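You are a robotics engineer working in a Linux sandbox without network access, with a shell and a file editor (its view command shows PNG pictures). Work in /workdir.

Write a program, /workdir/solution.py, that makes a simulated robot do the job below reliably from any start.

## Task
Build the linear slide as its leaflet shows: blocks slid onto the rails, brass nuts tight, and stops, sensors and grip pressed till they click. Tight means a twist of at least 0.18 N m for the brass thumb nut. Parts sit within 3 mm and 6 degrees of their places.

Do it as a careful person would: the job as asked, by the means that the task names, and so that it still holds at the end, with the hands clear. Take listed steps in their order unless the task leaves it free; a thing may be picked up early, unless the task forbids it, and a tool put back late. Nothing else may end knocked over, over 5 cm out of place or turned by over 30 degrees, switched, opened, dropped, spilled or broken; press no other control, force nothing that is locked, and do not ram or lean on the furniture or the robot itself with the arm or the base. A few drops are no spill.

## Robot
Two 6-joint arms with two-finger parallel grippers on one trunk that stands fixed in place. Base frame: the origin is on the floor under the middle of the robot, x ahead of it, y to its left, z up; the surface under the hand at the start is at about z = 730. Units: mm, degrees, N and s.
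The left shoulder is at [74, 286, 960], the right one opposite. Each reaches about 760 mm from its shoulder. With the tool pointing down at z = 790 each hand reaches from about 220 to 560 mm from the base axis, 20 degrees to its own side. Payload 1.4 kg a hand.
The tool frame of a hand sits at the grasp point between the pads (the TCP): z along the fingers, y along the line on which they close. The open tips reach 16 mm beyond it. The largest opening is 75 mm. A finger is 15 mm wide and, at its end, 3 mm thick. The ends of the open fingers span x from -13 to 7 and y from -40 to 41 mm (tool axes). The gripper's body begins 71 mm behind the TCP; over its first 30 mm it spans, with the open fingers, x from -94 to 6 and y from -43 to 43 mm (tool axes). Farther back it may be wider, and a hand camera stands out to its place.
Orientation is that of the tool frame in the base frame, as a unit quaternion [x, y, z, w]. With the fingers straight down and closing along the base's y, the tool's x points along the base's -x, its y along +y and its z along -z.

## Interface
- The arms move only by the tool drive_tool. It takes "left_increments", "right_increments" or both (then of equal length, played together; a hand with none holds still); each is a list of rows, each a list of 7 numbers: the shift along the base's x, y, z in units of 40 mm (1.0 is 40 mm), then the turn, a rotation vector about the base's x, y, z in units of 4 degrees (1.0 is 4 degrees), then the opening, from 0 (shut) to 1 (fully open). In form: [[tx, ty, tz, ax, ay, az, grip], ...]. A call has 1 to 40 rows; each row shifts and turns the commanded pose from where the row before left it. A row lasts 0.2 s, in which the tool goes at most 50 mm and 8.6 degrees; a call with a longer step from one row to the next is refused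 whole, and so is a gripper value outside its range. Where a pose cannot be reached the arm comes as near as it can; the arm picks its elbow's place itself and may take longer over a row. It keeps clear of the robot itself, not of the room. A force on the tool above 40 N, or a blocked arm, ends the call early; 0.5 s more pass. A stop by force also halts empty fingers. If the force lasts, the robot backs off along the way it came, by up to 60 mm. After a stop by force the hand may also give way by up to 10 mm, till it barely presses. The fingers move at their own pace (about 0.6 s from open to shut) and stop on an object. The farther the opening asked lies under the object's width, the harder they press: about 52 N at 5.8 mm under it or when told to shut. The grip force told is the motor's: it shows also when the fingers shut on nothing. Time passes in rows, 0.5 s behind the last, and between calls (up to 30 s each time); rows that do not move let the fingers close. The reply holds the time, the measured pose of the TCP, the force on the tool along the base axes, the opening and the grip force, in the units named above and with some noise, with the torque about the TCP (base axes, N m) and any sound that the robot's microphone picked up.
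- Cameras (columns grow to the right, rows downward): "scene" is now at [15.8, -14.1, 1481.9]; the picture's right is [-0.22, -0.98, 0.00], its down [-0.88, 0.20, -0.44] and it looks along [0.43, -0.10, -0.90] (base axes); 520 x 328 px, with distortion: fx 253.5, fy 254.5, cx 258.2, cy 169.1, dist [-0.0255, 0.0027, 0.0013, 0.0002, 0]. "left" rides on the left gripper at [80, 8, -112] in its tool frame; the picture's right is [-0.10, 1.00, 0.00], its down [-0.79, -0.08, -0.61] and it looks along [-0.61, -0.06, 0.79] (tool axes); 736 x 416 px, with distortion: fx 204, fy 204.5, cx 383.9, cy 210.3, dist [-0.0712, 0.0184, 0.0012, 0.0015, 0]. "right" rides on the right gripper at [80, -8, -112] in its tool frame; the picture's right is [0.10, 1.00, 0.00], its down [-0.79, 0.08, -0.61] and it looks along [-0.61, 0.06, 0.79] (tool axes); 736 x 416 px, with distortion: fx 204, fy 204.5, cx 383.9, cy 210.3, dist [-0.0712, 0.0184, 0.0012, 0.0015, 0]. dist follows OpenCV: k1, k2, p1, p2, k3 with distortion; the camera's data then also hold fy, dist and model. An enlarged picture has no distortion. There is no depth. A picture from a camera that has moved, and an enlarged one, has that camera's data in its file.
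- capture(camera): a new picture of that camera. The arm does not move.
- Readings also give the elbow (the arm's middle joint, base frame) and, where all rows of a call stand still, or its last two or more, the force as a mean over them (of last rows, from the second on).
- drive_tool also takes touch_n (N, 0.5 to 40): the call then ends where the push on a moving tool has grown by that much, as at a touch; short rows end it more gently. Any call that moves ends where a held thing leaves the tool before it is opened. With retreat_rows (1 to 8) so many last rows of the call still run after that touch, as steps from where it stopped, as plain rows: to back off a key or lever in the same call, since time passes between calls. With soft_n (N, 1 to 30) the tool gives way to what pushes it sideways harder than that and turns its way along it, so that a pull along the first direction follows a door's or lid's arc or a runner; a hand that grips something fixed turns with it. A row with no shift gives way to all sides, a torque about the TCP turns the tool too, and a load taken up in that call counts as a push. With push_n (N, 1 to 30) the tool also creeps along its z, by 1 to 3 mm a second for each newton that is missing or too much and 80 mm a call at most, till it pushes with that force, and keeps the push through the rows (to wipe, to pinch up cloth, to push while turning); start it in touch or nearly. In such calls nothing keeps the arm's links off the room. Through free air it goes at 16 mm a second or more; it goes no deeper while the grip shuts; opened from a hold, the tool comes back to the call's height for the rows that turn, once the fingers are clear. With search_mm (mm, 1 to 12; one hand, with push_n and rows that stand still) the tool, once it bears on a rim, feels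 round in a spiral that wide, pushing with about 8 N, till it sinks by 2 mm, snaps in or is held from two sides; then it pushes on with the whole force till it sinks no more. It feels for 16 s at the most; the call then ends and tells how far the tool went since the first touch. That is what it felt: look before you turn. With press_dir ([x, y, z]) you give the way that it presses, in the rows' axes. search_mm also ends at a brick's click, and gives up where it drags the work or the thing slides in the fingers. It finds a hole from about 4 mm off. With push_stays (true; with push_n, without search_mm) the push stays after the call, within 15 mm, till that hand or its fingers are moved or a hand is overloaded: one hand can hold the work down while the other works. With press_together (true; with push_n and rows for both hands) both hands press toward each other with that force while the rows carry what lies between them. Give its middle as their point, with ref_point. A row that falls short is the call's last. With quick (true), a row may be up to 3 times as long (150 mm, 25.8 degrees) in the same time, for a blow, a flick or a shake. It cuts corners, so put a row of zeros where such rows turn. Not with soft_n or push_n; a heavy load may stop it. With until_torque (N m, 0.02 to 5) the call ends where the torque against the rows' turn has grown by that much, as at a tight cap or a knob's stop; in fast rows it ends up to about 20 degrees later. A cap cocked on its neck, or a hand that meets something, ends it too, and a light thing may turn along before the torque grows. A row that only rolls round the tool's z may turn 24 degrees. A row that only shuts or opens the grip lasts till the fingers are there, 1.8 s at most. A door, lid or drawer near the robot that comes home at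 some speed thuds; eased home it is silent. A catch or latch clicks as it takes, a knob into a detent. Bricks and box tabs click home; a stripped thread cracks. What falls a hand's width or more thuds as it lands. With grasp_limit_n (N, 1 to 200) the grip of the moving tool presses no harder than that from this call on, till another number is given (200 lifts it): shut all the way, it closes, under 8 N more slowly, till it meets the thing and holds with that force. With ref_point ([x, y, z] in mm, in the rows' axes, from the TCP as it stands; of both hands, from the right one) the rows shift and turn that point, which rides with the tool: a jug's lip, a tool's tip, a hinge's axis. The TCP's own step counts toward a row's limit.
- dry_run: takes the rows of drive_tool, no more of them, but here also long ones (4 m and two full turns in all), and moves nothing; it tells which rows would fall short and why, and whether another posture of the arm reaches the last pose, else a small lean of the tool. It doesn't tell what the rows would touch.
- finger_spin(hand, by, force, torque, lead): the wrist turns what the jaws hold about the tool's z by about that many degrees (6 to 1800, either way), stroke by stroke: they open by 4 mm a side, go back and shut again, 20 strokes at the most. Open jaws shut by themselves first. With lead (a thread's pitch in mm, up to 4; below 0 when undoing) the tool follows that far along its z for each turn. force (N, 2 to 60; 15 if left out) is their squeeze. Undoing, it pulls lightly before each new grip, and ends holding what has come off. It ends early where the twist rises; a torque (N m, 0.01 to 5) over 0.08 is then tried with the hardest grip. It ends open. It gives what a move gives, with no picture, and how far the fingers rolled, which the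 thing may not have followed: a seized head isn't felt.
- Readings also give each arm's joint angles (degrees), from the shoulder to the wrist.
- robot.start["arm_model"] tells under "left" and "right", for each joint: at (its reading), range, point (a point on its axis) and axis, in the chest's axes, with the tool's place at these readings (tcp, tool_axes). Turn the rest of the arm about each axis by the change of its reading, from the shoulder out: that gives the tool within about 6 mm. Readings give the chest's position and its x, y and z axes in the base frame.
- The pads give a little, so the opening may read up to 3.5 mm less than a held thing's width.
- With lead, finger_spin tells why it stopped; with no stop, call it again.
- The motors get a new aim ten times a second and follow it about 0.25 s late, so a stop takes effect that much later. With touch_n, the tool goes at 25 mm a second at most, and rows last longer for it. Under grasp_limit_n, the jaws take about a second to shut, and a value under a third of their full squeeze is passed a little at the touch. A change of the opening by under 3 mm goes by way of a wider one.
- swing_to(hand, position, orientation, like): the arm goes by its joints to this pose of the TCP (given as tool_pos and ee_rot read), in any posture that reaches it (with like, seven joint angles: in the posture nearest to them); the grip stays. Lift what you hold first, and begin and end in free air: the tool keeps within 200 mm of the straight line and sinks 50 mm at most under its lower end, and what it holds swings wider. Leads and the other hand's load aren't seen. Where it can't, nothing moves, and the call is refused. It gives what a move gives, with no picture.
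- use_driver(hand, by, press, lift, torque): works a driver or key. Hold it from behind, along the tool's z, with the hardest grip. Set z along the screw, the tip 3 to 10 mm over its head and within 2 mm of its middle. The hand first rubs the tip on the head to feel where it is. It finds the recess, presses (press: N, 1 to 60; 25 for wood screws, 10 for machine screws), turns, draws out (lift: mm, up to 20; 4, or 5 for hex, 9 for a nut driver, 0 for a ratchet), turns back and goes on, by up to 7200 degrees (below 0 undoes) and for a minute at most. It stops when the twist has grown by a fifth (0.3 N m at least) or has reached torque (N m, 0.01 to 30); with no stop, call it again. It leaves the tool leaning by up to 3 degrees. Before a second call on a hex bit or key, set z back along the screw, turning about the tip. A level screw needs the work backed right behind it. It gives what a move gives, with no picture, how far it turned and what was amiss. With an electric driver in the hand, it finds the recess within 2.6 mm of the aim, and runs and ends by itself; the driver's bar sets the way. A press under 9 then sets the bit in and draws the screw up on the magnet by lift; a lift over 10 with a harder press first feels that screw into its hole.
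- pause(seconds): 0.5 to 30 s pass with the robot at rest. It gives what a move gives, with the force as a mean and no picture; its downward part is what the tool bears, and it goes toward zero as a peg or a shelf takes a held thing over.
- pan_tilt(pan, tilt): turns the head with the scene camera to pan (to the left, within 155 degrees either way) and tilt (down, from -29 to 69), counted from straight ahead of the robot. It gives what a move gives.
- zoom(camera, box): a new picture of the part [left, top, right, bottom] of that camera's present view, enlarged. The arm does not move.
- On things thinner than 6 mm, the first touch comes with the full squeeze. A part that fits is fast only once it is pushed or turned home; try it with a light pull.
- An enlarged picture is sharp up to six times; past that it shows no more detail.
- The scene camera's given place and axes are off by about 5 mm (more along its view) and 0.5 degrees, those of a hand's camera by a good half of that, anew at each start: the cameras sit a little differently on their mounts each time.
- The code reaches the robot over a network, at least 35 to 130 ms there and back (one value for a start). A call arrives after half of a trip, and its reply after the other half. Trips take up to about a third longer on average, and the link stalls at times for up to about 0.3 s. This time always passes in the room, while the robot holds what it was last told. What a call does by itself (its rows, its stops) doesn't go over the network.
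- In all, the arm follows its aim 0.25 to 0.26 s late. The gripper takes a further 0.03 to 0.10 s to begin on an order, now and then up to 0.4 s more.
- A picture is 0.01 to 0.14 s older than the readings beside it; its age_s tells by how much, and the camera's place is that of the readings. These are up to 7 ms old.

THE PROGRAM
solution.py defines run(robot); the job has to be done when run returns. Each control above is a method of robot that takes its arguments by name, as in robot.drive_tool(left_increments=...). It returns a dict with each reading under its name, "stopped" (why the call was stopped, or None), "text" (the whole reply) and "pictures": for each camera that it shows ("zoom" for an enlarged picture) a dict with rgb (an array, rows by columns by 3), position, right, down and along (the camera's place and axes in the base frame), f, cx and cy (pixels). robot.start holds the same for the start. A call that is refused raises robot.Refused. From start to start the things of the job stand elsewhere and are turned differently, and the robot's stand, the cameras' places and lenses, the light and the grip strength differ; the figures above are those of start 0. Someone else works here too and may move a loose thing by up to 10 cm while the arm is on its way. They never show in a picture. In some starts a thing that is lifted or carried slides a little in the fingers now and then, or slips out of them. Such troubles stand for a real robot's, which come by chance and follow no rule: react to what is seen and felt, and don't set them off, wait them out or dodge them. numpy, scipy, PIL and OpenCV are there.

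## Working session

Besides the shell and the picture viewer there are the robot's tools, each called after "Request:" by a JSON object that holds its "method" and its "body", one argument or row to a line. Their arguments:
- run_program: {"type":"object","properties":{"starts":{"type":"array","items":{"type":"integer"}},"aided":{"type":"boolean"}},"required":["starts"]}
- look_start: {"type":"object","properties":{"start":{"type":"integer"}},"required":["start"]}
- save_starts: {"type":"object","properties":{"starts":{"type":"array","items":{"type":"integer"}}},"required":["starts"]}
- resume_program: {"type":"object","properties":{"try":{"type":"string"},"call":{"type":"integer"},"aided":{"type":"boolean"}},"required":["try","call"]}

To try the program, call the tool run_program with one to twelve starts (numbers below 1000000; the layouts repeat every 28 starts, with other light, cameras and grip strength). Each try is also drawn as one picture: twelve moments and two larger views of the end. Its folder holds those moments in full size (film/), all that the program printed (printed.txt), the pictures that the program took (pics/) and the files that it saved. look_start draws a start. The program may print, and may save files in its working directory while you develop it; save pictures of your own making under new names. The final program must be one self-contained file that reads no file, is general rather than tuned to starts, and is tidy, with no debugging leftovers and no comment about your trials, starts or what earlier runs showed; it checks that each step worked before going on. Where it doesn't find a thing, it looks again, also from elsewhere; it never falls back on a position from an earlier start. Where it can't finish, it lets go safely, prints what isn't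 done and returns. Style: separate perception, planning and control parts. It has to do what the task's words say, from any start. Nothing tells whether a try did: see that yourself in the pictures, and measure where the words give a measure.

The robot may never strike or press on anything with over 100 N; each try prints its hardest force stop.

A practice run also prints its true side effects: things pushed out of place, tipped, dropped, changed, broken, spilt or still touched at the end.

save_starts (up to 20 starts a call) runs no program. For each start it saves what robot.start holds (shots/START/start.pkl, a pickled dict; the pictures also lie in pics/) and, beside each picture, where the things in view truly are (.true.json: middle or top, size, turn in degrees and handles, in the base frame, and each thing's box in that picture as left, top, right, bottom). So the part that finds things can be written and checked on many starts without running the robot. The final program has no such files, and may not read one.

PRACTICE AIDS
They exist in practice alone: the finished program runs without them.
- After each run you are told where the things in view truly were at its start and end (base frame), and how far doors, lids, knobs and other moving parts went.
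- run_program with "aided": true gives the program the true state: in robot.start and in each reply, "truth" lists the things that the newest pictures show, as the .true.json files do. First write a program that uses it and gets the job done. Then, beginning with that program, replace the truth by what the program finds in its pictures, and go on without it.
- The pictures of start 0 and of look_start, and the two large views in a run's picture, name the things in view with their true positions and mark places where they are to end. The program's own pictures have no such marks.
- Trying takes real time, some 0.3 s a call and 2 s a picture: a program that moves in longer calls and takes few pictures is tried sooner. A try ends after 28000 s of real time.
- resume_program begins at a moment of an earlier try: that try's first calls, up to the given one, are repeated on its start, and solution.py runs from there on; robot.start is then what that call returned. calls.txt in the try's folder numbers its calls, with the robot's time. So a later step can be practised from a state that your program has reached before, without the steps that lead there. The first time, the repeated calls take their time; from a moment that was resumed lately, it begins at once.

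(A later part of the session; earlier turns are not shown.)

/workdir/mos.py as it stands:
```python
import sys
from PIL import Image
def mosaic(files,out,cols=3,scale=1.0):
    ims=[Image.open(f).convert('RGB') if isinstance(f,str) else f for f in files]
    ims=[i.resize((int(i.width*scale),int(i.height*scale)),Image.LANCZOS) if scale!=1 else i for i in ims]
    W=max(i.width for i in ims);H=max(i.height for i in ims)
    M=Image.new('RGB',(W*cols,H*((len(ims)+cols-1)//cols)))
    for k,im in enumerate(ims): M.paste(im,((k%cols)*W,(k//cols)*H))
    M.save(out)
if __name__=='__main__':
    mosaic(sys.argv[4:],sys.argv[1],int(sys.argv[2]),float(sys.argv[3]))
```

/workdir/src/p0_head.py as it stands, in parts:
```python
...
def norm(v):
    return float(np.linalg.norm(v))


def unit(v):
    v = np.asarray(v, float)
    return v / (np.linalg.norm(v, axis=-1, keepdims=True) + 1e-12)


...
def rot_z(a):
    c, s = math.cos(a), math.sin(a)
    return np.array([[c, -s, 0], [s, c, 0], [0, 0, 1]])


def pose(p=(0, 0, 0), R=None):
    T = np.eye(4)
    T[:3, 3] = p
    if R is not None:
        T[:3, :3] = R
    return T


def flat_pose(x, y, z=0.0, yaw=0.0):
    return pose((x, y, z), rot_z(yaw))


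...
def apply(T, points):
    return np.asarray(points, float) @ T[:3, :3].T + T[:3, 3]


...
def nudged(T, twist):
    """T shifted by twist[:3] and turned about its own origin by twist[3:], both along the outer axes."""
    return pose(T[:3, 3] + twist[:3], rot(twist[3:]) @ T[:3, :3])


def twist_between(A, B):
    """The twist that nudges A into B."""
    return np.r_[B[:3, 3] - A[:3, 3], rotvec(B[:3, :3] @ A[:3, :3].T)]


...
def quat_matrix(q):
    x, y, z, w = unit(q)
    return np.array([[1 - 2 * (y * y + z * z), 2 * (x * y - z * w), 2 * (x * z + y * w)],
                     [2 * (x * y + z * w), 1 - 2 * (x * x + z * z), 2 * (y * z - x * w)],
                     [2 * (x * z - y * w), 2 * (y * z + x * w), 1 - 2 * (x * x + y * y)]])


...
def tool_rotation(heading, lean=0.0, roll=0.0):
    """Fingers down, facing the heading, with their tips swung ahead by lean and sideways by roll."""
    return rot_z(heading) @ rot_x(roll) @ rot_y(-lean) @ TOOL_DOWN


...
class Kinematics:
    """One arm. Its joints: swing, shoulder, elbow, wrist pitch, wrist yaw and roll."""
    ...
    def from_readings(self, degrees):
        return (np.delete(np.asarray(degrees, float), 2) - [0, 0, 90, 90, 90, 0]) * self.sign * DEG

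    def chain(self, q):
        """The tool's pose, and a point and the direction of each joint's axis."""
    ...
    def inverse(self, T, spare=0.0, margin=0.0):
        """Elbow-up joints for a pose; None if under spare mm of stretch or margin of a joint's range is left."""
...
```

```bash
cd /workdir; cat > src/p2_view.py <<'EOF'


class View:
    """A picture with its lens. Camera axes: x to the right, y down, z along the view."""

    def __init__(self, picture):
        self.rgb = np.ascontiguousarray(picture["rgb"], np.uint8)
        self.height, self.width = self.rgb.shape[:2]
        self.focal = np.array([picture["f"], picture.get("fy", picture["f"])], float)
        self.centre = np.array([picture["cx"], picture["cy"]], float)
        dist = picture.get("dist")
        self.dist = np.zeros(5) if dist is None else np.asarray(dist, float)
        u, _, vt = np.linalg.svd(np.column_stack([picture["right"], picture["down"], picture["along"]]))
        self.told = pose(picture["position"], u @ vt)
        self.pose = self.told.copy()
        self._slopes = {}

    def pixels(self, points):
        """Pixels of points given in the camera's frame."""
        xy = points[..., :2] / np.maximum(points[..., 2:], 1.0)
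        if self.dist.any():
            k1, k2, p1, p2, k3 = self.dist
            x, y = xy[..., 0], xy[..., 1]
            r2 = np.minimum(x * x + y * y, 9.0)
            gain = 1 + r2 * (k1 + r2 * (k2 + r2 * k3))
            xy = np.stack([x * gain + 2 * p1 * x * y + p2 * (r2 + 2 * x * x),
                           y * gain + p1 * (r2 + 2 * y * y) + 2 * p2 * x * y], -1)
        return xy * self.focal + self.centre

    def project(self, points):
        return self.pixels(apply(inv(self.pose), points))

    def rays(self, pixels):
        K = np.array([[self.focal[0], 0, self.centre[0]], [0, self.focal[1], self.centre[1]], [0, 0, 1]])
        stop = (cv2.TERM_CRITERIA_COUNT, 30, 0)
        xy = cv2.undistortPointsIter(np.asarray(pixels, float).reshape(-1, 1, 2), K, self.dist, None, None, stop)
        return np.c_[xy.reshape(-1, 2), np.ones(len(xy))] @ self.pose[:3, :3].T

    def on_level(self, pixels, z):
        rays, eye = self.rays(pixels), self.pose[:3, 3]
        return eye + rays * ((z - eye[2]) / rays[:, 2:])

    def inside(self, pixels, border=2):
        return ((pixels[..., 0] >= border) & (pixels[..., 0] <= self.width - 1 - border)
                & (pixels[..., 1] >= border) & (pixels[..., 1] <= self.height - 1 - border))
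EOF
cat > dev.py <<'EOF'
import json,pickle,sys,glob,os,time
from PIL import Image
for f in sorted(glob.glob('/workdir/src/p*.py')): exec(compile(open(f).read(),f,'exec'))
np.set_printoptions(precision=2,suppress=True,linewidth=170)
def load_pic(png):
    d=json.load(open(png[:-4]+'.json')); d['rgb']=np.array(Image.open(png).convert('RGB')); return d
def save(im,name='m'): Image.fromarray(im).save(f'/workdir/tmp/{name}.png')
EOF
cat > a2.py <<'EOF'
from dev import *
V=[View(load_pic(f'runs/003_start0/pics/{i:03d}_zoom.png')) for i in range(5,25)]
def w(u,v,z):
    v+=650
    k=int(v//327)*4+int(u//520)
    return V[k].on_level([[u%520,v%327]],z)[0]
for n,u,v,z in [('c',575,131,740),('c',1137,134,740),('c',547,405,740),('c',1170,407,740),('h',705,205,740),('h',1007,206,740),('h',699,321,740),('h',1016,322,740),('pin',769,205,740),('pin',944,205,740),('pin',765,321,740),('spin',741,384,740),('spin',975,385,740),('tab',770,150,740),('tab',942,150,740),('blue',425,208,755),('grip',502,134,755),('stop',1134,508,768),('wood',1226,343,750),('wood',1581,346,750),('wood',1237,414,750),('wh',1262,377,750),('wh',1360,378,750)]:
    print(n,w(u,v,z))
v=View(load_pic('shots/0/pics/000_left.png')); print(v.on_level([[527,18]],745))
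EOF
python3 a2.py
```

```text
c [483.   144.79 740.  ]
c [ 480.79 -181.46  740.  ]
c [315.17 145.32 740.  ]
c [ 313.34 -180.3   740.  ]
h [434.05  67.39 740.  ]
h [ 433.14 -102.6   740.  ]
h [363.02  67.72 740.  ]
h [ 362.17 -102.84  740.  ]
pin [433.99  31.36 740.  ]
pin [433.83 -67.17 740.  ]
pin [362.97  32.2  740.  ]
spin [326.69  44.11 740.  ]
spin [325.93 -79.29 740.  ]
tab [470.01  31.44 740.  ]
tab [469.85 -67.56 740.  ]
blue [424.1  220.81 755.  ]
grip [472.31 183.32 755.  ]
stop [ 250.68 -149.65  768.  ]
wood [ 345.26 -212.06  750.  ]
wood [ 343.98 -399.89  750.  ]
wood [ 305.62 -212.13  750.  ]
wh [ 325.99 -228.23  750.  ]
wh [ 325.35 -279.58  750.  ]
[[164.03 253.21 745.  ]]
```

```bash
cd /workdir; cat > exp.py <<'EOF'
from dev import *
class Rig:
    def __init__(s,robot):
        s.robot=robot; s.log=[]; s.last=robot.start; s.K={h:Kinematics(h) for h in HANDS}
        s.cmd={h:s.T(h) for h in HANDS}; s.g={h:1 for h in HANDS}; s.f=open('log.txt','w')
    def p(s,*a): print(*a,file=s.f,flush=True)
    def T(s,h): return pose(s.last[h+'_tool_pos'],quat_matrix(s.last[h+'_ee_rot']))
    def q(s,h): return s.K[h].from_readings(s.last[h+'_joint angles'])
    def call(s,name,tag=None,**k):
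        r=getattr(s.robot,name)(**k); s.log.append((name,k,r,tag))
        if 'left_tool_pos' in r: s.last=r
        return r
    def rows(s,h,T,step=30,turn=7):
        d=twist_between(s.cmd[h],T); n=int(max(1,np.ceil(norm(d[:3])/step),np.ceil(norm(d[3:])/DEG/turn)))
        s.cmd[h]=T
        return [[*(d[:3]/40/n),*(d[3:]/DEG/4/n),s.g[h]]]*n
    def go(s,h,T,still=1,step=30,**k):
        return s.call('drive_tool',**{h+'_increments':s.rows(h,T,step)+[[0]*6+[s.g[h]]]*still},**k)
    def done(s): pickle.dump((s.robot.start,s.log),open('log.pkl','wb'))
EOF
cat > solution.py <<'EOF'
import sys; sys.path.insert(0,'/workdir')
from exp import *
def run(robot):
    g=Rig(robot)
    mount={h:inv(g.T(h))@View(robot.start['pictures'][h]).told for h in HANDS}
    g.go('left',pose([200,480,950],tool_rotation(0.5)))
    def look(h,name,p,size,views):
        p=np.array(p,float)
        for head,back,up in views:
            head*=DEG
            T=pose(p+[-back*math.cos(head),-back*math.sin(head),up],tool_rotation(head))
            if g.K[h].inverse(T,5) is None: g.p('skip',name,head); continue
            g.go(h,T)
            v=View(g.call('capture',name,camera=h)['pictures'][h])
            c=v.project(p); d=apply(inv(v.pose),p)[2]
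            hh=max(35,size/2*204/d+16); w=hh*736/416
            c=np.clip(c,[w,hh],[736-w,416-hh])
            g.call('zoom',name,camera=h,box=[int(c[0]-w),int(c[1]-hh),int(c[0]+w),int(c[1]+hh)])
    look('right','block',(275,-369,750),60,[(4,-20,60),(-60,0,60),(-86,-10,60),(70,-40,60)])
    look('right','stop',(390,-335,750),40,[(0,0,60),(50,-50,60)])
    look('right','nut',(449,-298,738),30,[(0,0,65),(40,-50,65)])
    look('right','wood',(329,-312,745),150,[(0,-30,80),(70,-30,80)])
    look('right','stopl',(205,-253,742),40,[(30,-20,65),(80,-50,65)])
    look('right','rail',(267,-75,740),50,[(0,-10,65),(60,-30,60),(90,0,60)])
    look('right','pin',(369,-72,745),30,[(0,-10,45),(60,-50,45)])
    look('right','tab',(477,-72,745),30,[(0,0,45),(90,-20,45)])
    g.call('pan_tilt',pan=-10,tilt=60); g.call('zoom','hand',camera='scene',box=[170,60,370,190])
    g.go('right',pose([300,-130,850],tool_rotation(0)))
    g.go('left',pose([300,60,850],tool_rotation(-1.57,0.5))); g.call('capture','hand',camera='left')
    g.go('left',pose([300,60,950],tool_rotation(-1.57,0.6))); g.call('capture','hand',camera='left');g.call('zoom','hand',camera='left',box=[150,30,610,290])
    g.go('right',pose([250,-450,950],tool_rotation(0)))
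    look('left','table',(407,314,745),130,[(0,-30,70),(50,-10,70)])
    look('left','bar',(315,252,740),100,[(0,-30,60),(-80,-30,60)])
    look('left','blue',(431,220,745),40,[(0,-20,55),(-80,-10,55)])
    look('left','grip',(480,182,745),40,[(0,0,55),(-70,-50,55)])
    look('left','yellow',(170,255,745),40,[(0,-20,65),(-80,-10,65)])
    g.done()
EOF
```

```text
(no output)
```

Request:
{"method": "run_program", "body": {
  "starts": [0],
  "aided": true
}}

```text
start 0: the program ran to its end; ended at 108 s after 97 calls; force stops 0; side effects: none; picture: runs/006_start0/film.png
truly, at the start (base frame, mm): slide bed middle [405.0, -22.0, 742.0], turned -90.0 degrees; slide rail middle [267.0, 9.0, 737.0], turned -92.0 degrees; slide rail middle [206.0, 18.0, 737.0], turned 88.0 degrees; runner block middle [544.0, -361.0, 751.0], turned -56.0 degrees; runner block middle [275.0, -369.0, 751.0], turned -86.0 degrees; runner block middle [516.0, -262.0, 751.0], turned -65.0 degrees; runner block middle [211.0, -414.0, 751.0], turned -8.0 degrees; slide table middle [407.0, 314.0, 748.0], turned 89.0 degrees; white scale bar middle [315.0, 252.0, 737.0], turned 82.0 degrees; brass thumb nut middle [186.0, -352.0, 737.0], turned 160.0 degrees; red end stop middle [205.0, -253.0, 742.0], turned -63.0 degrees; brass thumb nut middle [205.0, -158.0, 737.0], turned 125.0 degrees; red end stop middle [390.0, -335.0, 749.0], turned -37.0 degrees; brass thumb nut middle [219.0, -223.0, 737.0], turned 167.0 degrees; red end stop middle [207.0, -311.0, 749.0], turned -73.0 degrees; brass thumb nut middle [449.0, -298.0, 737.0], turned 144.0 degrees
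truly, at the end (base frame, mm): slide bed middle [405.0, -22.0, 742.0], turned -90.0 degrees; slide rail middle [267.0, 9.0, 737.0], turned -92.0 degrees; slide rail middle [206.0, 18.0, 737.0], turned 88.0 degrees; runner block middle [544.0, -361.0, 751.0], turned -56.0 degrees; runner block middle [275.0, -369.0, 751.0], turned -86.0 degrees; runner block middle [516.0, -262.0, 751.0], turned -65.0 degrees; runner block middle [211.0, -414.0, 751.0], turned -8.0 degrees; slide table middle [407.0, 314.0, 748.0], turned 89.0 degrees; white scale bar middle [315.0, 252.0, 737.0], turned 82.0 degrees; brass thumb nut middle [186.0, -352.0, 737.0], turned 160.0 degrees; red end stop middle [205.0, -253.0, 742.0], turned -63.0 degrees; brass thumb nut middle [205.0, -158.0, 737.0], turned 125.0 degrees; red end stop middle [390.0, -335.0, 749.0], turned -37.0 degrees; brass thumb nut middle [219.0, -223.0, 737.0], turned 167.0 degrees; red end stop middle [207.0, -311.0, 749.0], turned -73.0 degrees; brass thumb nut middle [449.0, -298.0, 737.0], turned 144.0 degrees
```

```bash
cd /workdir; cat runs/006_start0/log.txt; cat > a3.py <<'EOF'
from dev import *
from mos import mosaic
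s,L=pickle.load(open('runs/006_start0/log.pkl','rb'))
Z=[(t,r['pictures']['zoom']['rgb']) for n,k,r,t in L if n=='zoom']
print([t for t,_ in Z])
mosaic([Image.fromarray(z[:,118:618]) for t,z in Z if t in('block','stop','nut','stopl','rail','pin','tab','blue','grip')],'tmp/m.png',6,0.66)
mosaic([Image.fromarray(z) for t,z in Z if t in('hand','table','wood')],'tmp/m2.png',2,0.9)
print({t['name'] for n,k,r,_ in L for t in r.get('truth') or []})
EOF
python3 a3.py
```

```text
['block', 'block', 'block', 'block', 'stop', 'stop', 'nut', 'nut', 'wood', 'wood', 'stopl', 'stopl', 'rail', 'rail', 'rail', 'pin', 'pin', 'tab', 'tab', 'hand', 'hand', 'table', 'table', 'bar', 'bar', 'blue', 'blue', 'grip', 'grip', 'yellow', 'yellow']
{'black grip', 'red end stop', 'blue limit sensor', 'slide bed', 'slide table', 'slide rail', 'runner block', 'brass thumb nut', 'white scale bar'}
```

View /workdir/tmp/m.png

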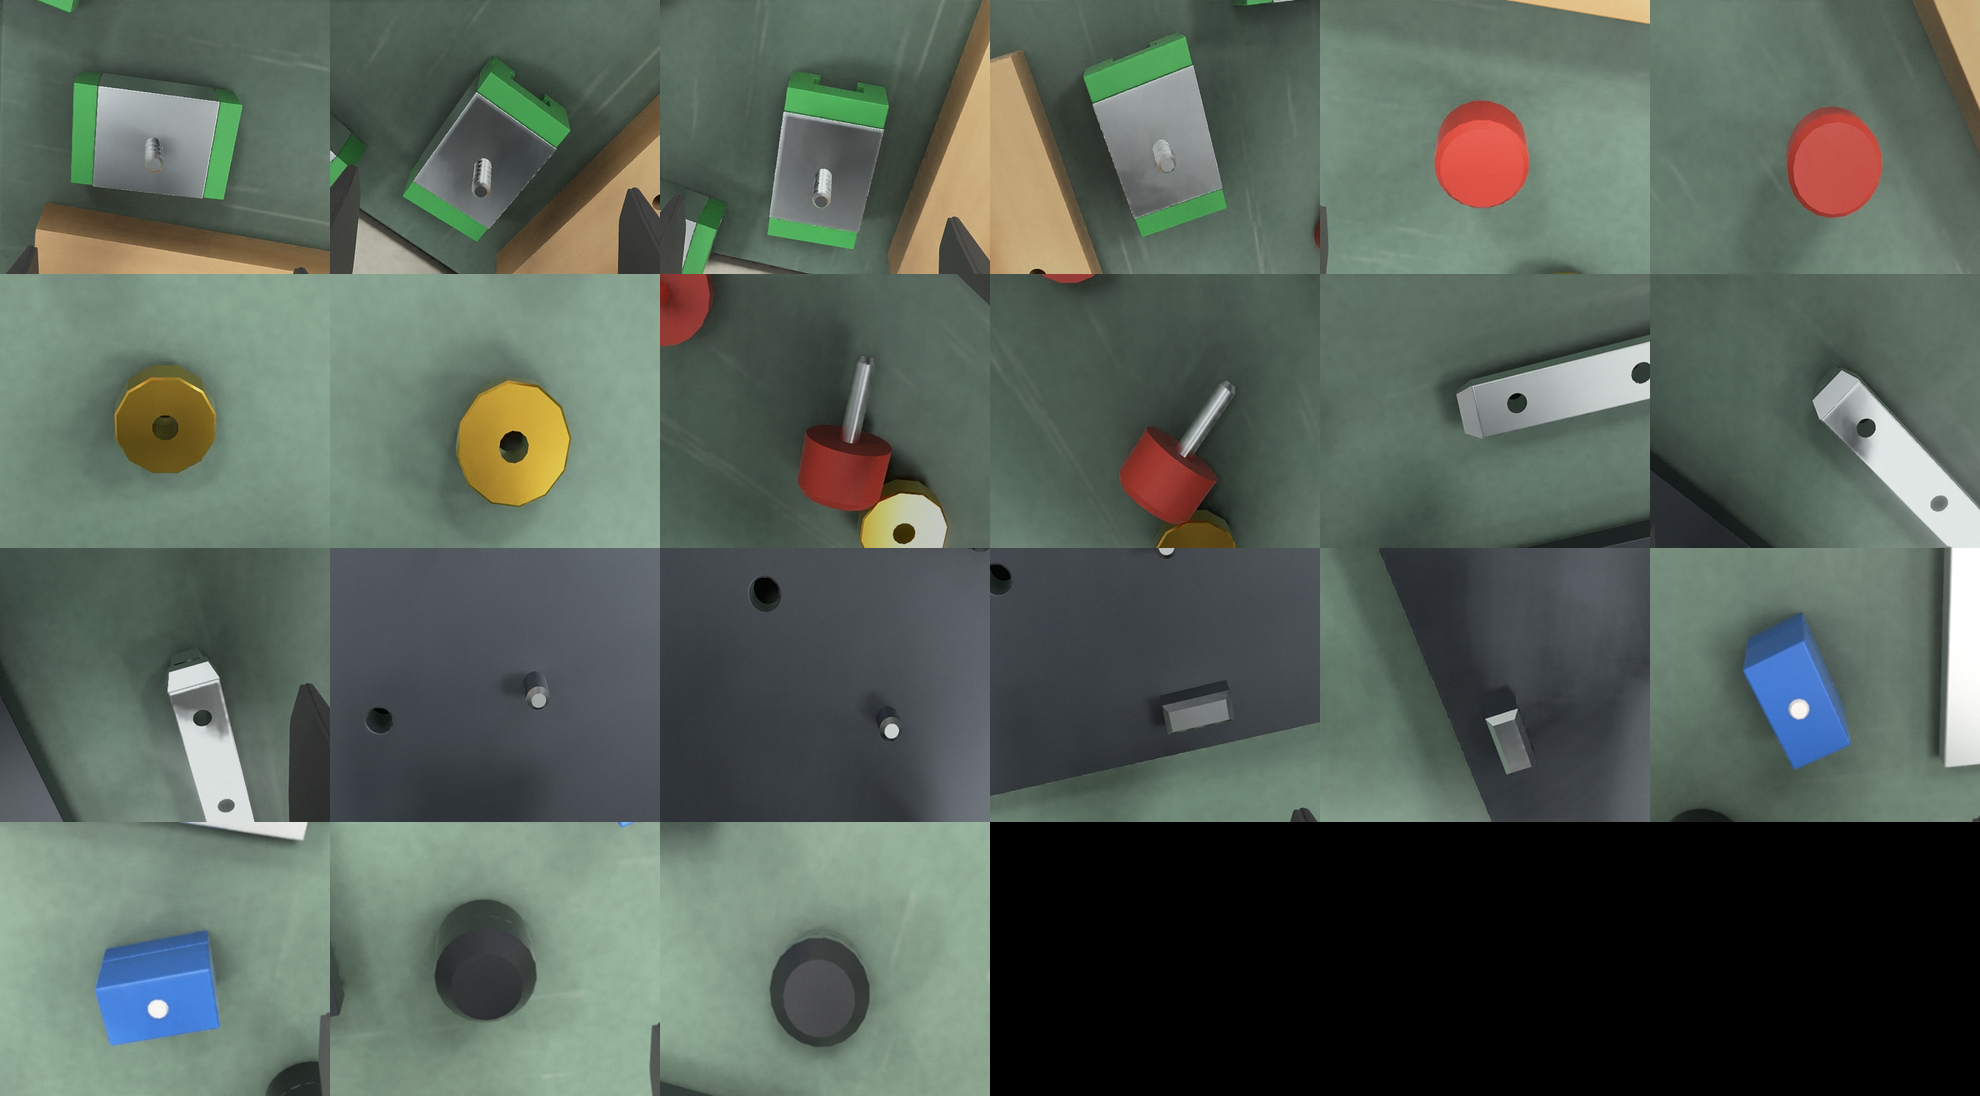

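View /workdir/tmp/m2.png

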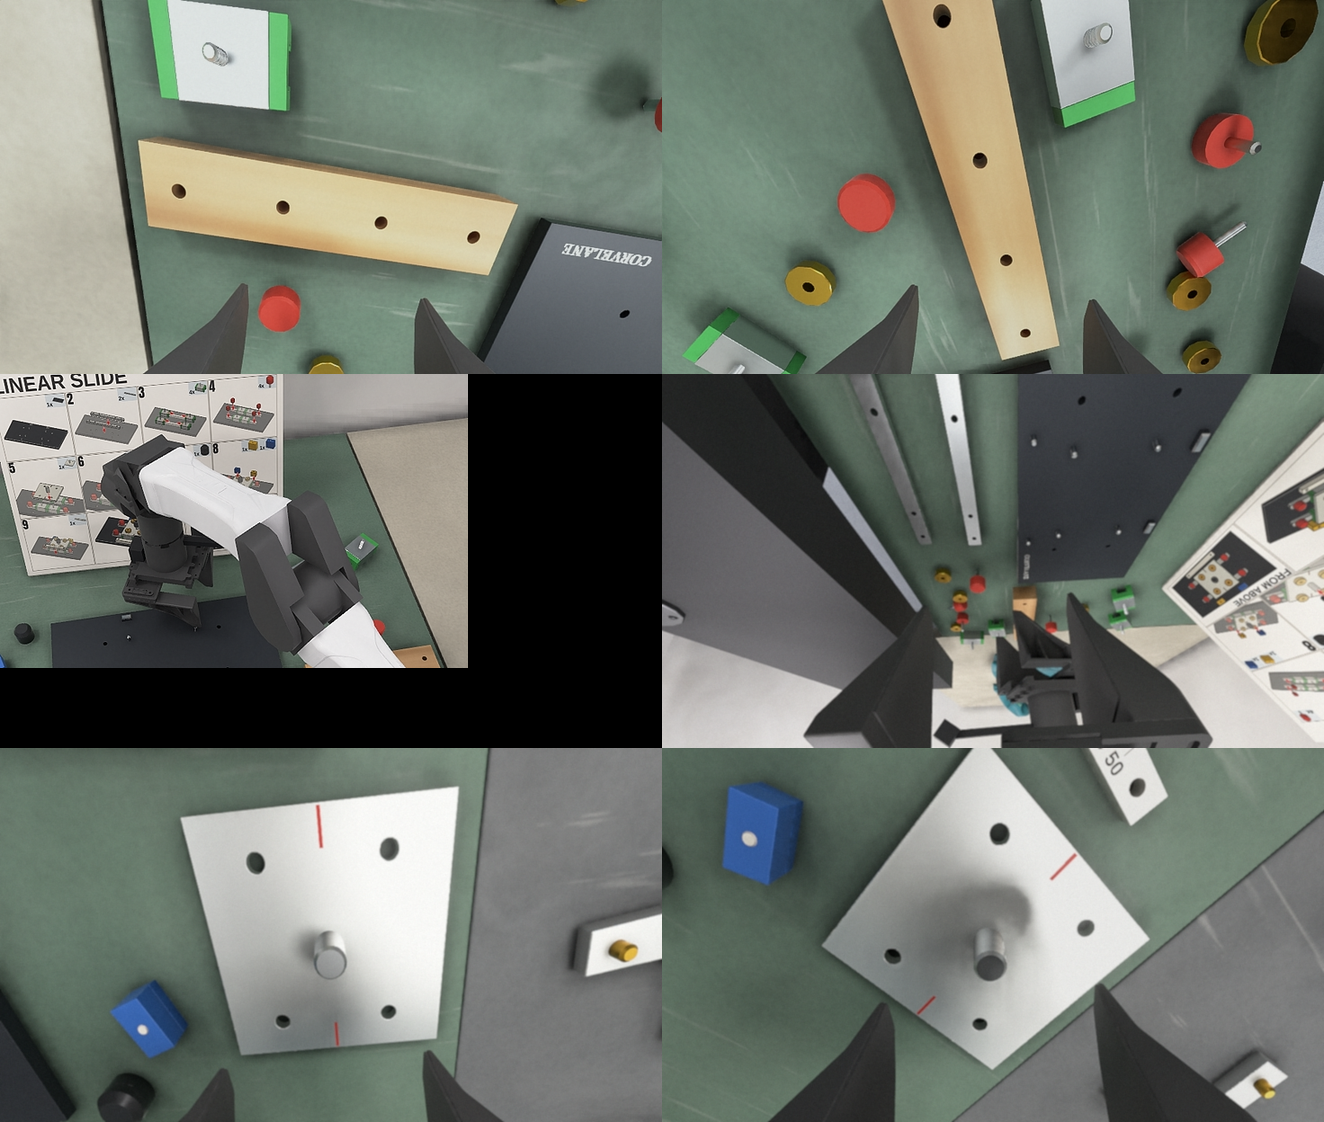

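```bash
cd /workdir; cat > a3.py <<'EOF'
from dev import *
from mos import mosaic
s,L=pickle.load(open('runs/006_start0/log.pkl','rb'))
print({t['name']:t for n,k,r,_ in L for t in r.get('truth') or [] if t['name'] in('black grip','blue limit sensor')})
Z=[(t,r['pictures']['zoom']['rgb']) for n,k,r,t in L if n=='zoom']
W=[(t,list(r['pictures'].values())[0]['rgb']) for n,k,r,t in L if n=='capture']
mosaic([Image.fromarray(z).resize((736,416)) for t,z in W if t=='hand'][:1]+[Image.fromarray(Z[12][1][130:300,250:550]).resize((736,416),Image.LANCZOS)],'tmp/m.png',2,1)
EOF
python3 a3.py
```

```text
{'black grip': {'name': 'black grip', 'centre': [481.0, 184.0, 743.0], 'size': [26.0, 26.0, 26.0], 'yaw': -81.0, 'tilt': 0, 'foot_top_z': [730.0, 756.0]}, 'blue limit sensor': {'name': 'blue limit sensor', 'centre': [431.0, 220.0, 743.0], 'size': [28.0, 16.0, 26.0], 'yaw': 18.0, 'tilt': 0, 'foot_top_z': [730.0, 756.0]}}
```

View /workdir/tmp/m.png

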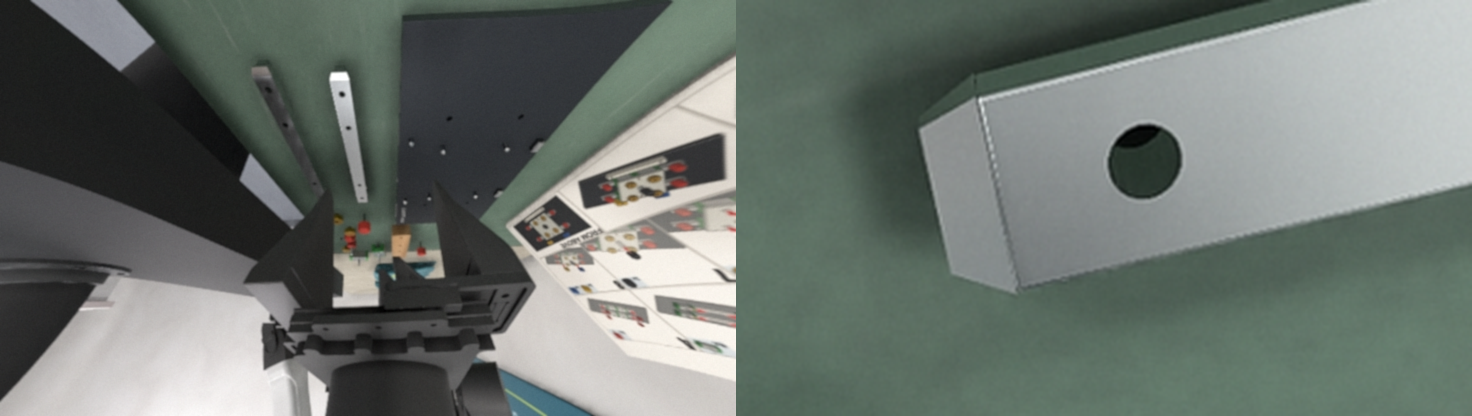

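```bash
cd /workdir; cat > src/p1_shapes.py <<'EOF'


# ---------------------------------------------------------------------------------------------------
# Part models
# ---------------------------------------------------------------------------------------------------

def rectangle(length, width, z, x=0.0, y=0.0):
    return np.array([[x + a * length / 2, y + b * width / 2, z] for a, b in ((-1, -1), (1, -1), (1, 1), (-1, 1))])


def circle(radius, z, x=0.0, y=0.0, count=16, phase=0.0):
    a = np.arange(count) * 2 * math.pi / count + phase
    return np.column_stack([x + radius * np.cos(a), y + radius * np.sin(a), np.full(count, float(z))])


class Shape:
    """Convex solids, which hide and block, and sampled edges, which are looked for in pictures.

    An edge sample holds a point, a tangent, the normals of its two faces, the length that it stands for,
    and how well it shows as an outline and as a crease.
    """

    def __init__(self):
        self.edges = np.zeros((0, 15))
        self.barrels = []
        self.solids = []
        self.corners = []

    def _edge(self, points, tangents, first, second, length, outline, crease):
        columns = [np.broadcast_to(c, (len(points), 3))
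                   for c in (points, tangents, first, second, (length, outline, crease))]
        self.edges = np.vstack([self.edges, np.hstack(columns)])

    def line(self, a, b, first=UP, second=UP, outline=1.0, crease=1.0):
        a, b = np.asarray(a, float), np.asarray(b, float)
        length = norm(b - a)
        count = int(length / (2.0 if length > 100 else 0.8))
        if count > 0 and max(outline, crease) > 0:
            t = (np.arange(count)[:, None] + 0.5) / count
            self._edge(a + t * (b - a), unit(b - a), first, second, length / count, outline, crease)
        return self

    def ring(self, radius, z, x=0.0, y=0.0, below=(0, 1), above=(0, 1), outline=1.0, crease=1.0):
        """A circular edge; its faces' normals are given as (outward, upward)."""
        count = max(16, int(radius * 8))
        out = circle(1, 0, count=count)
        self._edge(out * radius + (x, y, z), np.cross(UP, out), out * below[0] + UP * below[1],
                   out * above[0] + UP * above[1], 2 * math.pi * radius / count, outline, crease)
        return self

    def prism(self, low, high, foot=(0.3, 0.3), sides=(0.6, 0.2), top=(1.0, 0.8)):
        """The convex solid between two polygons, with weights (outline, crease) for its three kinds of edges."""
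        corners = np.vstack([low, high])
        middle, after = corners.mean(0), np.roll(np.arange(len(low)), -1)
        anchors = np.vstack([(low + high + low[after] + high[after]) / 4, low[:1], high[:1]])
        normals = unit(np.vstack([np.cross(high[after] - low, high - low[after]),
                                  [np.cross(p[1] - p[0], p[2] - p[0]) for p in (low, high)]]))
        normals *= np.sign(np.sum(normals * (anchors - middle), 1))[:, None]
        self.solids.append((normals, np.sum(normals * anchors, 1), middle,
                            np.linalg.norm(corners - middle, axis=1).max()))
        self.corners.append(corners)
        for i, j in enumerate(after):
            self.line(low[i], low[j], normals[i], normals[-2], *foot)
            self.line(high[i], high[j], normals[i], normals[-1], *top)
            self.line(low[j], high[j], normals[i], normals[j], *sides)
        return self

    def bulk(self, low, high):
        return self.prism(low, high, (0, 0), (0, 0), (0, 0))

    def lathe(self, profile, x=0.0, y=0.0, foot=(0.3, 0.3), outline=1.0, crease=0.5):
        """A round solid about an upright axis; the profile lists (radius, z) upwards."""
        normals = [(0, -1)] + [unit((b[1] - a[1], a[0] - b[0])) for a, b in zip(profile, profile[1:])] + [(0, 1)]
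        for i, (radius, z) in enumerate(profile):
            self.ring(radius, z, x, y, normals[i], normals[i + 1], *(foot if i == 0 else (outline, crease)))
        for a, b in zip(profile, profile[1:]):
            self.bulk(circle(*a, x, y, 12), circle(*b, x, y, 12))
            if a[0] == b[0]:
                self.barrels.append((x, y, a[0], a[1], b[1], outline))
        return self

    def seen_edges(self, eye):
        """Points, tangents, lengths and weights of the edges that face an eye in the shape's frame."""
        e = self.edges
        sight = unit(eye - e[:, :3])
        first, second = np.sum(sight * e[:, 6:9], 1), np.sum(sight * e[:, 9:12], 1)
        weight = np.where(np.minimum(first, second) > 0, e[:, 14], e[:, 13]) * (np.maximum(first, second) > 0.1)
        parts = [np.column_stack([e[:, :6], e[:, 12], weight])[weight > 0]]
        for x, y, radius, low, high, outline in self.barrels:
            distance = math.hypot(eye[0] - x, eye[1] - y)
            if distance > radius * 1.2:
                z = np.arange(low + 0.4, high, 0.8)
                for side in (-1, 1):
                    a = math.atan2(eye[1] - y, eye[0] - x) + side * math.acos(radius / distance)
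                    rows = np.tile([x + radius * math.cos(a), y + radius * math.sin(a), 0, 0, 0, 1, 0.8, outline],
                                   (len(z), 1))
                    rows[:, 2] = z
                    parts.append(rows)
        return np.vstack(parts)

    def hides(self, eye, points, grow):
        """Which sight lines from the eye to the points pass through the shape, grown by some mm."""
        hidden = np.zeros(len(points), bool)
        sight = points - eye
        length = np.linalg.norm(sight, axis=1) + 1e-9
        for normals, offsets, middle, radius in self.solids:
            along = np.clip(sight @ (middle - eye) / length, 0, length)
            near = np.flatnonzero(np.sum((eye + sight * (along / length)[:, None] - middle) ** 2, 1)
                                  < (radius + 2 * max(grow, 0)) ** 2)
            if len(near):
                rate = sight[near] @ normals.T
                t = (offsets + grow - normals @ eye) / np.where(np.abs(rate) < 1e-9, 1e-9, rate)
                enter, leave = np.where(rate < 0, t, 0).max(1), np.where(rate >= 0, t, 1).min(1)
                hidden[near] |= np.maximum(enter, 0) < np.minimum(leave, 1)
        return hidden
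EOF
cat > src/p3_fit.py <<'EOF'

    def slopes(self, blur):
        """Gradients of the picture's three channels, scaled so that dark edges count too."""
        if blur not in self._slopes:
            image = cv2.GaussianBlur(self.rgb.astype(np.float32), (0, 0), blur)
            level = cv2.blur(image.mean(2), (9, 9))[..., None]
            image = cv2.transform(image, np.array([[0.33, 0.34, 0.33], [1, -1, 0], [0.4, 0.4, -0.8]], np.float32))
            gain = (blur + 0.5) / 8 / np.sqrt((level + 25) / 125)
            self._slopes[blur] = (cv2.Sobel(image, -1, 1, 0) * gain, cv2.Sobel(image, -1, 0, 1) * gain)
        return self._slopes[blur]

    def contrast(self, pixels, normals, blur):
        """Strength of edges that run across the normals, at an array of pixels for each normal."""
        grid = pixels.astype(np.float32)
        gx, gy = (cv2.remap(g, grid, None, cv2.INTER_LINEAR) for g in self.slopes(blur))
        nx, ny = (normals[:, i, None, None].astype(np.float32) for i in (0, 1))
        across = np.sqrt(np.sum((gx * nx + gy * ny) ** 2, -1))
        lengthwise = np.sqrt(np.sum((gy * nx - gx * ny) ** 2, -1))
        return np.maximum(across - 0.7 * lengthwise, 0)


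class Body:
    """A shape at a pose; its blur is how far its outline may be off when it hides other things."""

    def __init__(self, shape, at, blur=0.5):
        self.shape, self.pose, self.blur = shape, at, blur


def edge_samples(view, bodies, others=(), spacing=3.0):
    """Points, tangents and weights of the bodies' edges that the view should show."""
    rows = [np.zeros((0, 7))]
    eye = view.pose[:3, 3]
    owners = []
    for body in bodies:
        e = body.shape.seen_edges(apply(inv(body.pose), eye))
        points, tangents = apply(body.pose, e[:, :3]), e[:, 3:6] @ body.pose[:3, :3].T
        pixels = view.project(points)
        span = np.linalg.norm(view.project(points + tangents * e[:, 6:7]) - pixels, axis=1)
        span = np.minimum(span, spacing) * (view.inside(pixels, 3) & ((points - eye) @ view.pose[:3, 2] > 15))
        keep = np.diff(np.floor(np.r_[0, np.cumsum(span)] / spacing + 1e-6)) > 0
        rows.append(np.column_stack([points, tangents, e[:, 7]])[keep])
        owners += [id(body)] * int(keep.sum())
    rows, owners = np.vstack(rows), np.array(owners)
    for body in itertools.chain(others, bodies):
        back = inv(body.pose)
        local, local_eye, own = apply(back, rows[:, :3]), apply(back, eye), owners == id(body)
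        hidden = np.zeros(len(rows), bool)
        for chosen, grow in ((own, -0.2), (~own, body.blur)):
            if chosen.any():
                hidden[chosen] = body.shape.hides(local_eye, local[chosen], grow)
        rows, owners = rows[~hidden], owners[~hidden]
    return rows[:, :3], rows[:, 3:6], rows[:, 6]


def image_edges(view, points, tangents):
    pixels = view.project(points)
    along = unit(view.project(points + 0.2 * tangents) - pixels)
    return pixels, np.column_stack([-along[:, 1], along[:, 0]])


def match_edges(view, pixels, normals, reach):
    """For each sample the offsets and the quality of up to three picture edges across it."""
    blur = 0.7 if reach < 9 else 1.3
    step = 0.5 if reach < 5 else 1.0
    steps = np.arange(-reach - step, reach + 1.01 * step, step)
    value = view.contrast(pixels[:, None] + normals[:, None] * steps[:, None], normals, blur)
    before, mid, after = value[:, :-2], value[:, 1:-1], value[:, 2:]
    peaks = np.where((mid > before) & (mid >= after), mid, 0)
    best = np.argsort(-peaks, 1)[:, :3]
    before, mid, after, peaks = (np.take_along_axis(a, best, 1) for a in (before, mid, after, peaks))
    offsets = steps[1:-1][best] + step * np.clip((after - before) / (2 * (2 * mid - before - after) + 1e-6), -1, 1)
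    quality = np.clip((peaks - 1.2) / 4.0, 0, 1) * np.sqrt(peaks / (peaks[:, :1] + 1e-6))
    return offsets, quality


class Fit:
    """A rigid motion of bodies that lays their edges on those of the pictures."""

    def __init__(self, motion, support, count, spread):
        self.motion, self.support, self.count, self.spread = motion, support, count, spread


def align(views, bodies, others, frame, slack, reaches=(8, 4, 2), first=None):
    """Fits bodies to views. slack: expected shift and turn along the axes of frame; reaches: search in pixels."""
    prior = np.diag(1 / np.maximum(np.asarray(slack, float), 1e-5) ** 2)
    motion = np.eye(4) if first is None else first
    back, info, support, count = inv(frame), prior, 0.0, 0.0
    samples = None
    for level, reach in enumerate(reaches):
        if samples is None or (level == len(reaches) - 1 and reaches[0] > 4):
            moved = [Body(b.shape, motion @ b.pose, b.blur) for b in bodies]
            home = back @ inv(motion)
            samples = [(apply(home, p), t @ home[:3, :3].T, w)
                       for p, t, w in (edge_samples(v, moved, others) for v in views)]
        placed = motion @ frame
        found = []
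        for view, (local, tangents, weights) in zip(views, samples):
            if len(local):
                points = apply(placed, local)
                pixels, normals = image_edges(view, points, tangents @ placed[:3, :3].T)
                rate = np.column_stack([np.sum((view.project(points + 0.1 * axis) - pixels) * normals, 1) / 0.1
                                        for axis in placed[:3, :3].T])
                found.append((np.hstack([rate, np.cross(local, rate)]), weights,
                              *match_edges(view, pixels, normals, reach)))
        if not found:
            break
        J, weights, offsets, quality = (np.concatenate(c) for c in zip(*found))
        so_far, step = twist_between(np.eye(4), back @ placed), np.zeros(6)
        for scale in np.geomspace(reach * 0.8, max(reach * 0.25, 0.7), 5):
            belief = quality / (1 + ((offsets - (J @ step)[:, None]) / scale) ** 2) ** 2
            pick = (np.arange(len(J)), belief.argmax(1))
            w = weights * belief[pick] * 0.25 / scale ** 2
            info = (J.T * w) @ J + prior
            step = np.linalg.solve(info, (J.T * w) @ offsets[pick] - prior @ so_far)
        motion = placed @ nudged(np.eye(4), step) @ back
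        close = quality * (np.abs(offsets - (J @ step)[:, None]) < 1.3)
        count = float(weights.sum())
        support = float(weights @ np.minimum(2 * close.max(1), 1) / count)
    return Fit(motion, support, count, np.sqrt(np.diag(np.linalg.inv(info))))


def best_shift(view, bodies, others, reach):
    """The shift in pixels, up to reach, that brings the most model edges onto picture edges."""
    points, tangents, weights = edge_samples(view, bodies, others, 5.0)
    if len(points) < 5:
        return np.zeros(2)
    chosen = slice(None, None, len(points) // 250 + 1)
    pixels, normals = image_edges(view, points[chosen], tangents[chosen])
    steps = np.linspace(-reach, reach, 2 * min(int(reach / 2), 14) + 1)
    shifts = np.stack(np.meshgrid(steps, steps), -1).reshape(-1, 2)
    score = weights[chosen] @ np.minimum(view.contrast(pixels[:, None] + shifts, normals, 2.2), 10)
    return shifts[np.argmax(score * (1 - 0.1 * np.sum(shifts ** 2, 1) / reach ** 2))]
EOF
cat > dims.py <<'EOF'
from dev import *
N=(0,0)
def bed(d):
    s=Shape().prism(rectangle(330,170,0),rectangle(330,170,d['t']),foot=(.5,.5),top=(1,.5)); t=d['t']
    for a in(-1,1):
        for b in(-1,1):
            s.ring(d['hr'],t,a*d['hx'],b*d['y'])
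            s.lathe([(d['pr'],t),(d['pr'],t+d['ph']-d['pc']),(d['pr2'],t+d['ph'])],a*d['px'],b*d['y'],crease=1)
        s.lathe([(d['pr'],t),(d['pr'],t+d['sh']-d['pc']),(d['pr2'],t+d['sh'])],a*d['sx'],-d['sy'],crease=1)
        x,y=a*d['tx'],d['ty']
        s.prism(rectangle(d['tl'],d['tw'],t,x,y),rectangle(d['tl'],d['tw'],t+d['th']-d['tc'],x,y))
        s.prism(rectangle(d['tl'],d['tw'],t+d['th']-d['tc'],x,y),rectangle(d['tl']-2*d['ti'],d['tw']-2*d['ti'],t+d['th'],x,y),foot=N)
    return s
def rail(d):
    s=Shape().prism(rectangle(2*d['l'],d['w'],5),rectangle(2*d['l'],d['w'],14),foot=N,sides=N)
    for a in(-1,1):
        s.ring(d['r1'],14,a*d['x1']).ring(d['r2'],14,a*d['x2'])
        w,w2=d['w']/2,d['w2']/2
        s.prism(np.array([[a*d['l'],-w,5],[a*d['l'],w,5],[a*d['l'],w,14],[a*d['l'],-w,14]]),np.array([[a*d['L'],-w2,7],[a*d['L'],w2,7],[a*d['L'],w2,d['z2']],[a*d['L'],-w2,d['z2']]]),foot=N,sides=(1,1))
    return s
def block(d):
    h=d['h'];s=Shape().prism(rectangle(d['l'],34,0),rectangle(d['l'],34,h))
    for a in(-1,1): s.line((a*d['g'],-17,h),(a*d['g'],17,h))
    return s.lathe([(d['r'],h),(d['r'],d['H']-1),(d['r2'],d['H'])])
def table(d):
    t=d['t'];s=Shape().prism(rectangle(110,108,0),rectangle(110,108,t),foot=N)
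    for a in(-1,1):
        for b in(-1,1): s.ring(d['hr'],t,a*d['x'],b*d['y'])
    return s.lathe([(d['r'],t),(d['r'],35),(d['r2'],36)])
def bar(d):
    return Shape().prism(rectangle(144,16,0),rectangle(144,16,14)).ring(d['r'],14,d['x']).ring(d['r'],14,-d['x'])
def nut(d):
    return Shape().lathe([(12.85,0),(12.85,d['h']-d['c']),(d['r2'],d['h'])]).ring(d['hr'],d['h'])
def stop(d):
    return Shape().lathe([(d['r0'],0),(d['r'],d['c0']),(d['r'],d['z'])],foot=(1,1)).lathe([(12,d['z']),(12,38-d['c']),(d['r2'],38)],foot=(1,1))
def grip(d):
    return Shape().lathe([(d['r0'],0),(d['r0'],d['z0'])]).lathe([(13,d['z0']),(13,d['z']),(d['r2'],26)])
def sensor(d):
    return Shape().prism(rectangle(28,16,0),rectangle(28,16,d['h'])).ring(d['r'],d['H'])
def wood(d):
    s=Shape().prism(rectangle(d['l'],d['w'],0),rectangle(d['l'],d['w'],d['h']))
    for k in(-1.5,-.5,.5,1.5): s.ring(d['r'],d['h'],k*d['p'])
    return s
D=dict(bed=(bed,dict(t=10,hr=3,hx=86,y=36,pr=2.5,pr2=1.5,ph=9,pc=2,px=50,sh=9,sx=62,sy=73,tx=50,ty=72,tl=16,tw=6,th=7,tc=2,ti=1)),
 rail=(rail,dict(l=98,w=16,r1=3,r2=3,x1=50,x2=86,L=103,w2=12,z2=12)),
 block=(block,dict(h=22,l=56,g=20,r=2.7,r2=2,H=42)),table=(table,dict(t=8,hr=3.7,x=29,y=36,r=7,r2=6)),bar=(bar,dict(r=3,x=62)),
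 nut=(nut,dict(h=10,c=1,r2=12,hr=3.2)),stop=(stop,dict(r0=1.7,r=2.5,c0=1.5,z=22,c=2,r2=10.5)),grip=(grip,dict(r0=13,z0=10,z=21,r2=9)),sensor=(sensor,dict(h=25,H=26,r=2.5)),wood=(wood,dict(l=190,w=40,h=24,r=3,p=52)))
def overlay(v,bodies,others=(),k=1,im=None,col=(255,0,255)):
    if im is None: im=cv2.resize(v.rgb,None,fx=k,fy=k,interpolation=cv2.INTER_CUBIC)
    p,t,w=edge_samples(v,bodies,others,4)
    for x,y in (v.project(p)+.5)*k-.5: cv2.circle(im,(int(round(x)),int(round(y))),0 if k==1 else 1,col,-1)
    return im
EOF
cat > a4.py <<'EOF'
from dims import *
from mos import mosaic
S={k:f(d) for k,(f,d) in D.items()}
def truth_bodies(tr):
    B=[]
    for t in tr:
        k=t['name'].split()[-1]
        if t['tilt']==0 and k in S: B.append(Body(S[k],flat_pose(*t['centre'][:2],730,t['yaw']*DEG))); B[-1].kind=k
    return B
def fingers(w):
    s=Shape()
    for a in(-1,1): s.bulk(rectangle(14,4,16,0,a*(w/2+2)),rectangle(60,28,-62,-45,a*(w/2+14)))
    return s.bulk(rectangle(100,130,-60,-44),rectangle(100,130,-200,-44))
def locate(v,T,w,B,coarse=True):
    mount=inv(T)@v.told
    hand=lambda:[Body(fingers(w),v.pose@inv(mount),4)]
    if coarse:
        best=None;P0=v.pose.copy()
        for roll in(-3,0,3):
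            v.pose=P0@pose(R=rot_z(roll*DEG))
            sh=best_shift(v,B,hand(),28)
            v.pose=v.pose@pose(R=rot([sh[1]/240,-sh[0]/270,0]))
            f=align([v],B,hand(),v.pose,[10,10,10,.05,.05,.05],(16,10,6,3,2)); v.pose=inv(f.motion)@v.pose
            if best is None or f.support>best[0]: best=(f.support,v.pose)
        v.pose=best[1]
    f=align([v],B[:1],hand()+B[1:],v.pose,[10,10,10,.05,.05,.05],(4,2,2)); v.pose=inv(f.motion)@v.pose
    return f,v.pose@inv(mount),hand()
if __name__=='__main__':
  out={}
  for run in('005_start0','005_start8'):
    s,L=pickle.load(open(f'runs/{run}/log.pkl','rb'))
    B=truth_bodies(s['truth']); ims=[]; out[run]=[]
    for n,k,r,t in L:
        if n=='drive_tool': last=r
        if n=='capture':
            h=k['camera'];v=View(r['pictures'][h]);T=pose(last[h+'_tool_pos'],quat_matrix(last[h+'_ee_rot']))
            T=v.told@inv(inv(pose(s[h+'_tool_pos'],quat_matrix(s[h+'_ee_rot'])))@View(s['pictures'][h]).told)
            t0=time.time();f,Tt,hb=locate(v,T,last[h+'_gripper_width'],B)
            d=twist_between(T,Tt); out[run].append((h,T,Tt,f.support,v.pose))
            if run[-1]=='0' and (len(ims)<16 or len(ims)>36): print(h[0],'%.2f'%f.support,d[:3].round(1),(d[3:]/DEG).round(1),f.spread[:3],'%.1f'%(time.time()-t0))
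            ims.append(Image.fromarray(overlay(v,B,hb)))
    if run[-1]=='0': mosaic([ims[i] for i in(0,3,6,41)],'tmp/m.png',2)
  pickle.dump(out,open('tmp/cal.pkl','wb'))
EOF
python3 a4.py
```

```text
Traceback (most recent call last):
  File "/workdir/a4.py", line 1, in <module>
    from dims import *
  File "/workdir/dims.py", line 1, in <module>
    from dev import *
  File "/workdir/dev.py", line 3, in <module>
    for f in sorted(glob.glob('/workdir/src/p*.py')): exec(compile(open(f).read(),f,'exec'))
                                                           ~~~~~~~^^^^^^^^^^^^^^^^^^^^^^^^^
  File "/workdir/src/p3_fit.py", line 2
    def slopes(self, blur):
IndentationError: unexpected indent
```

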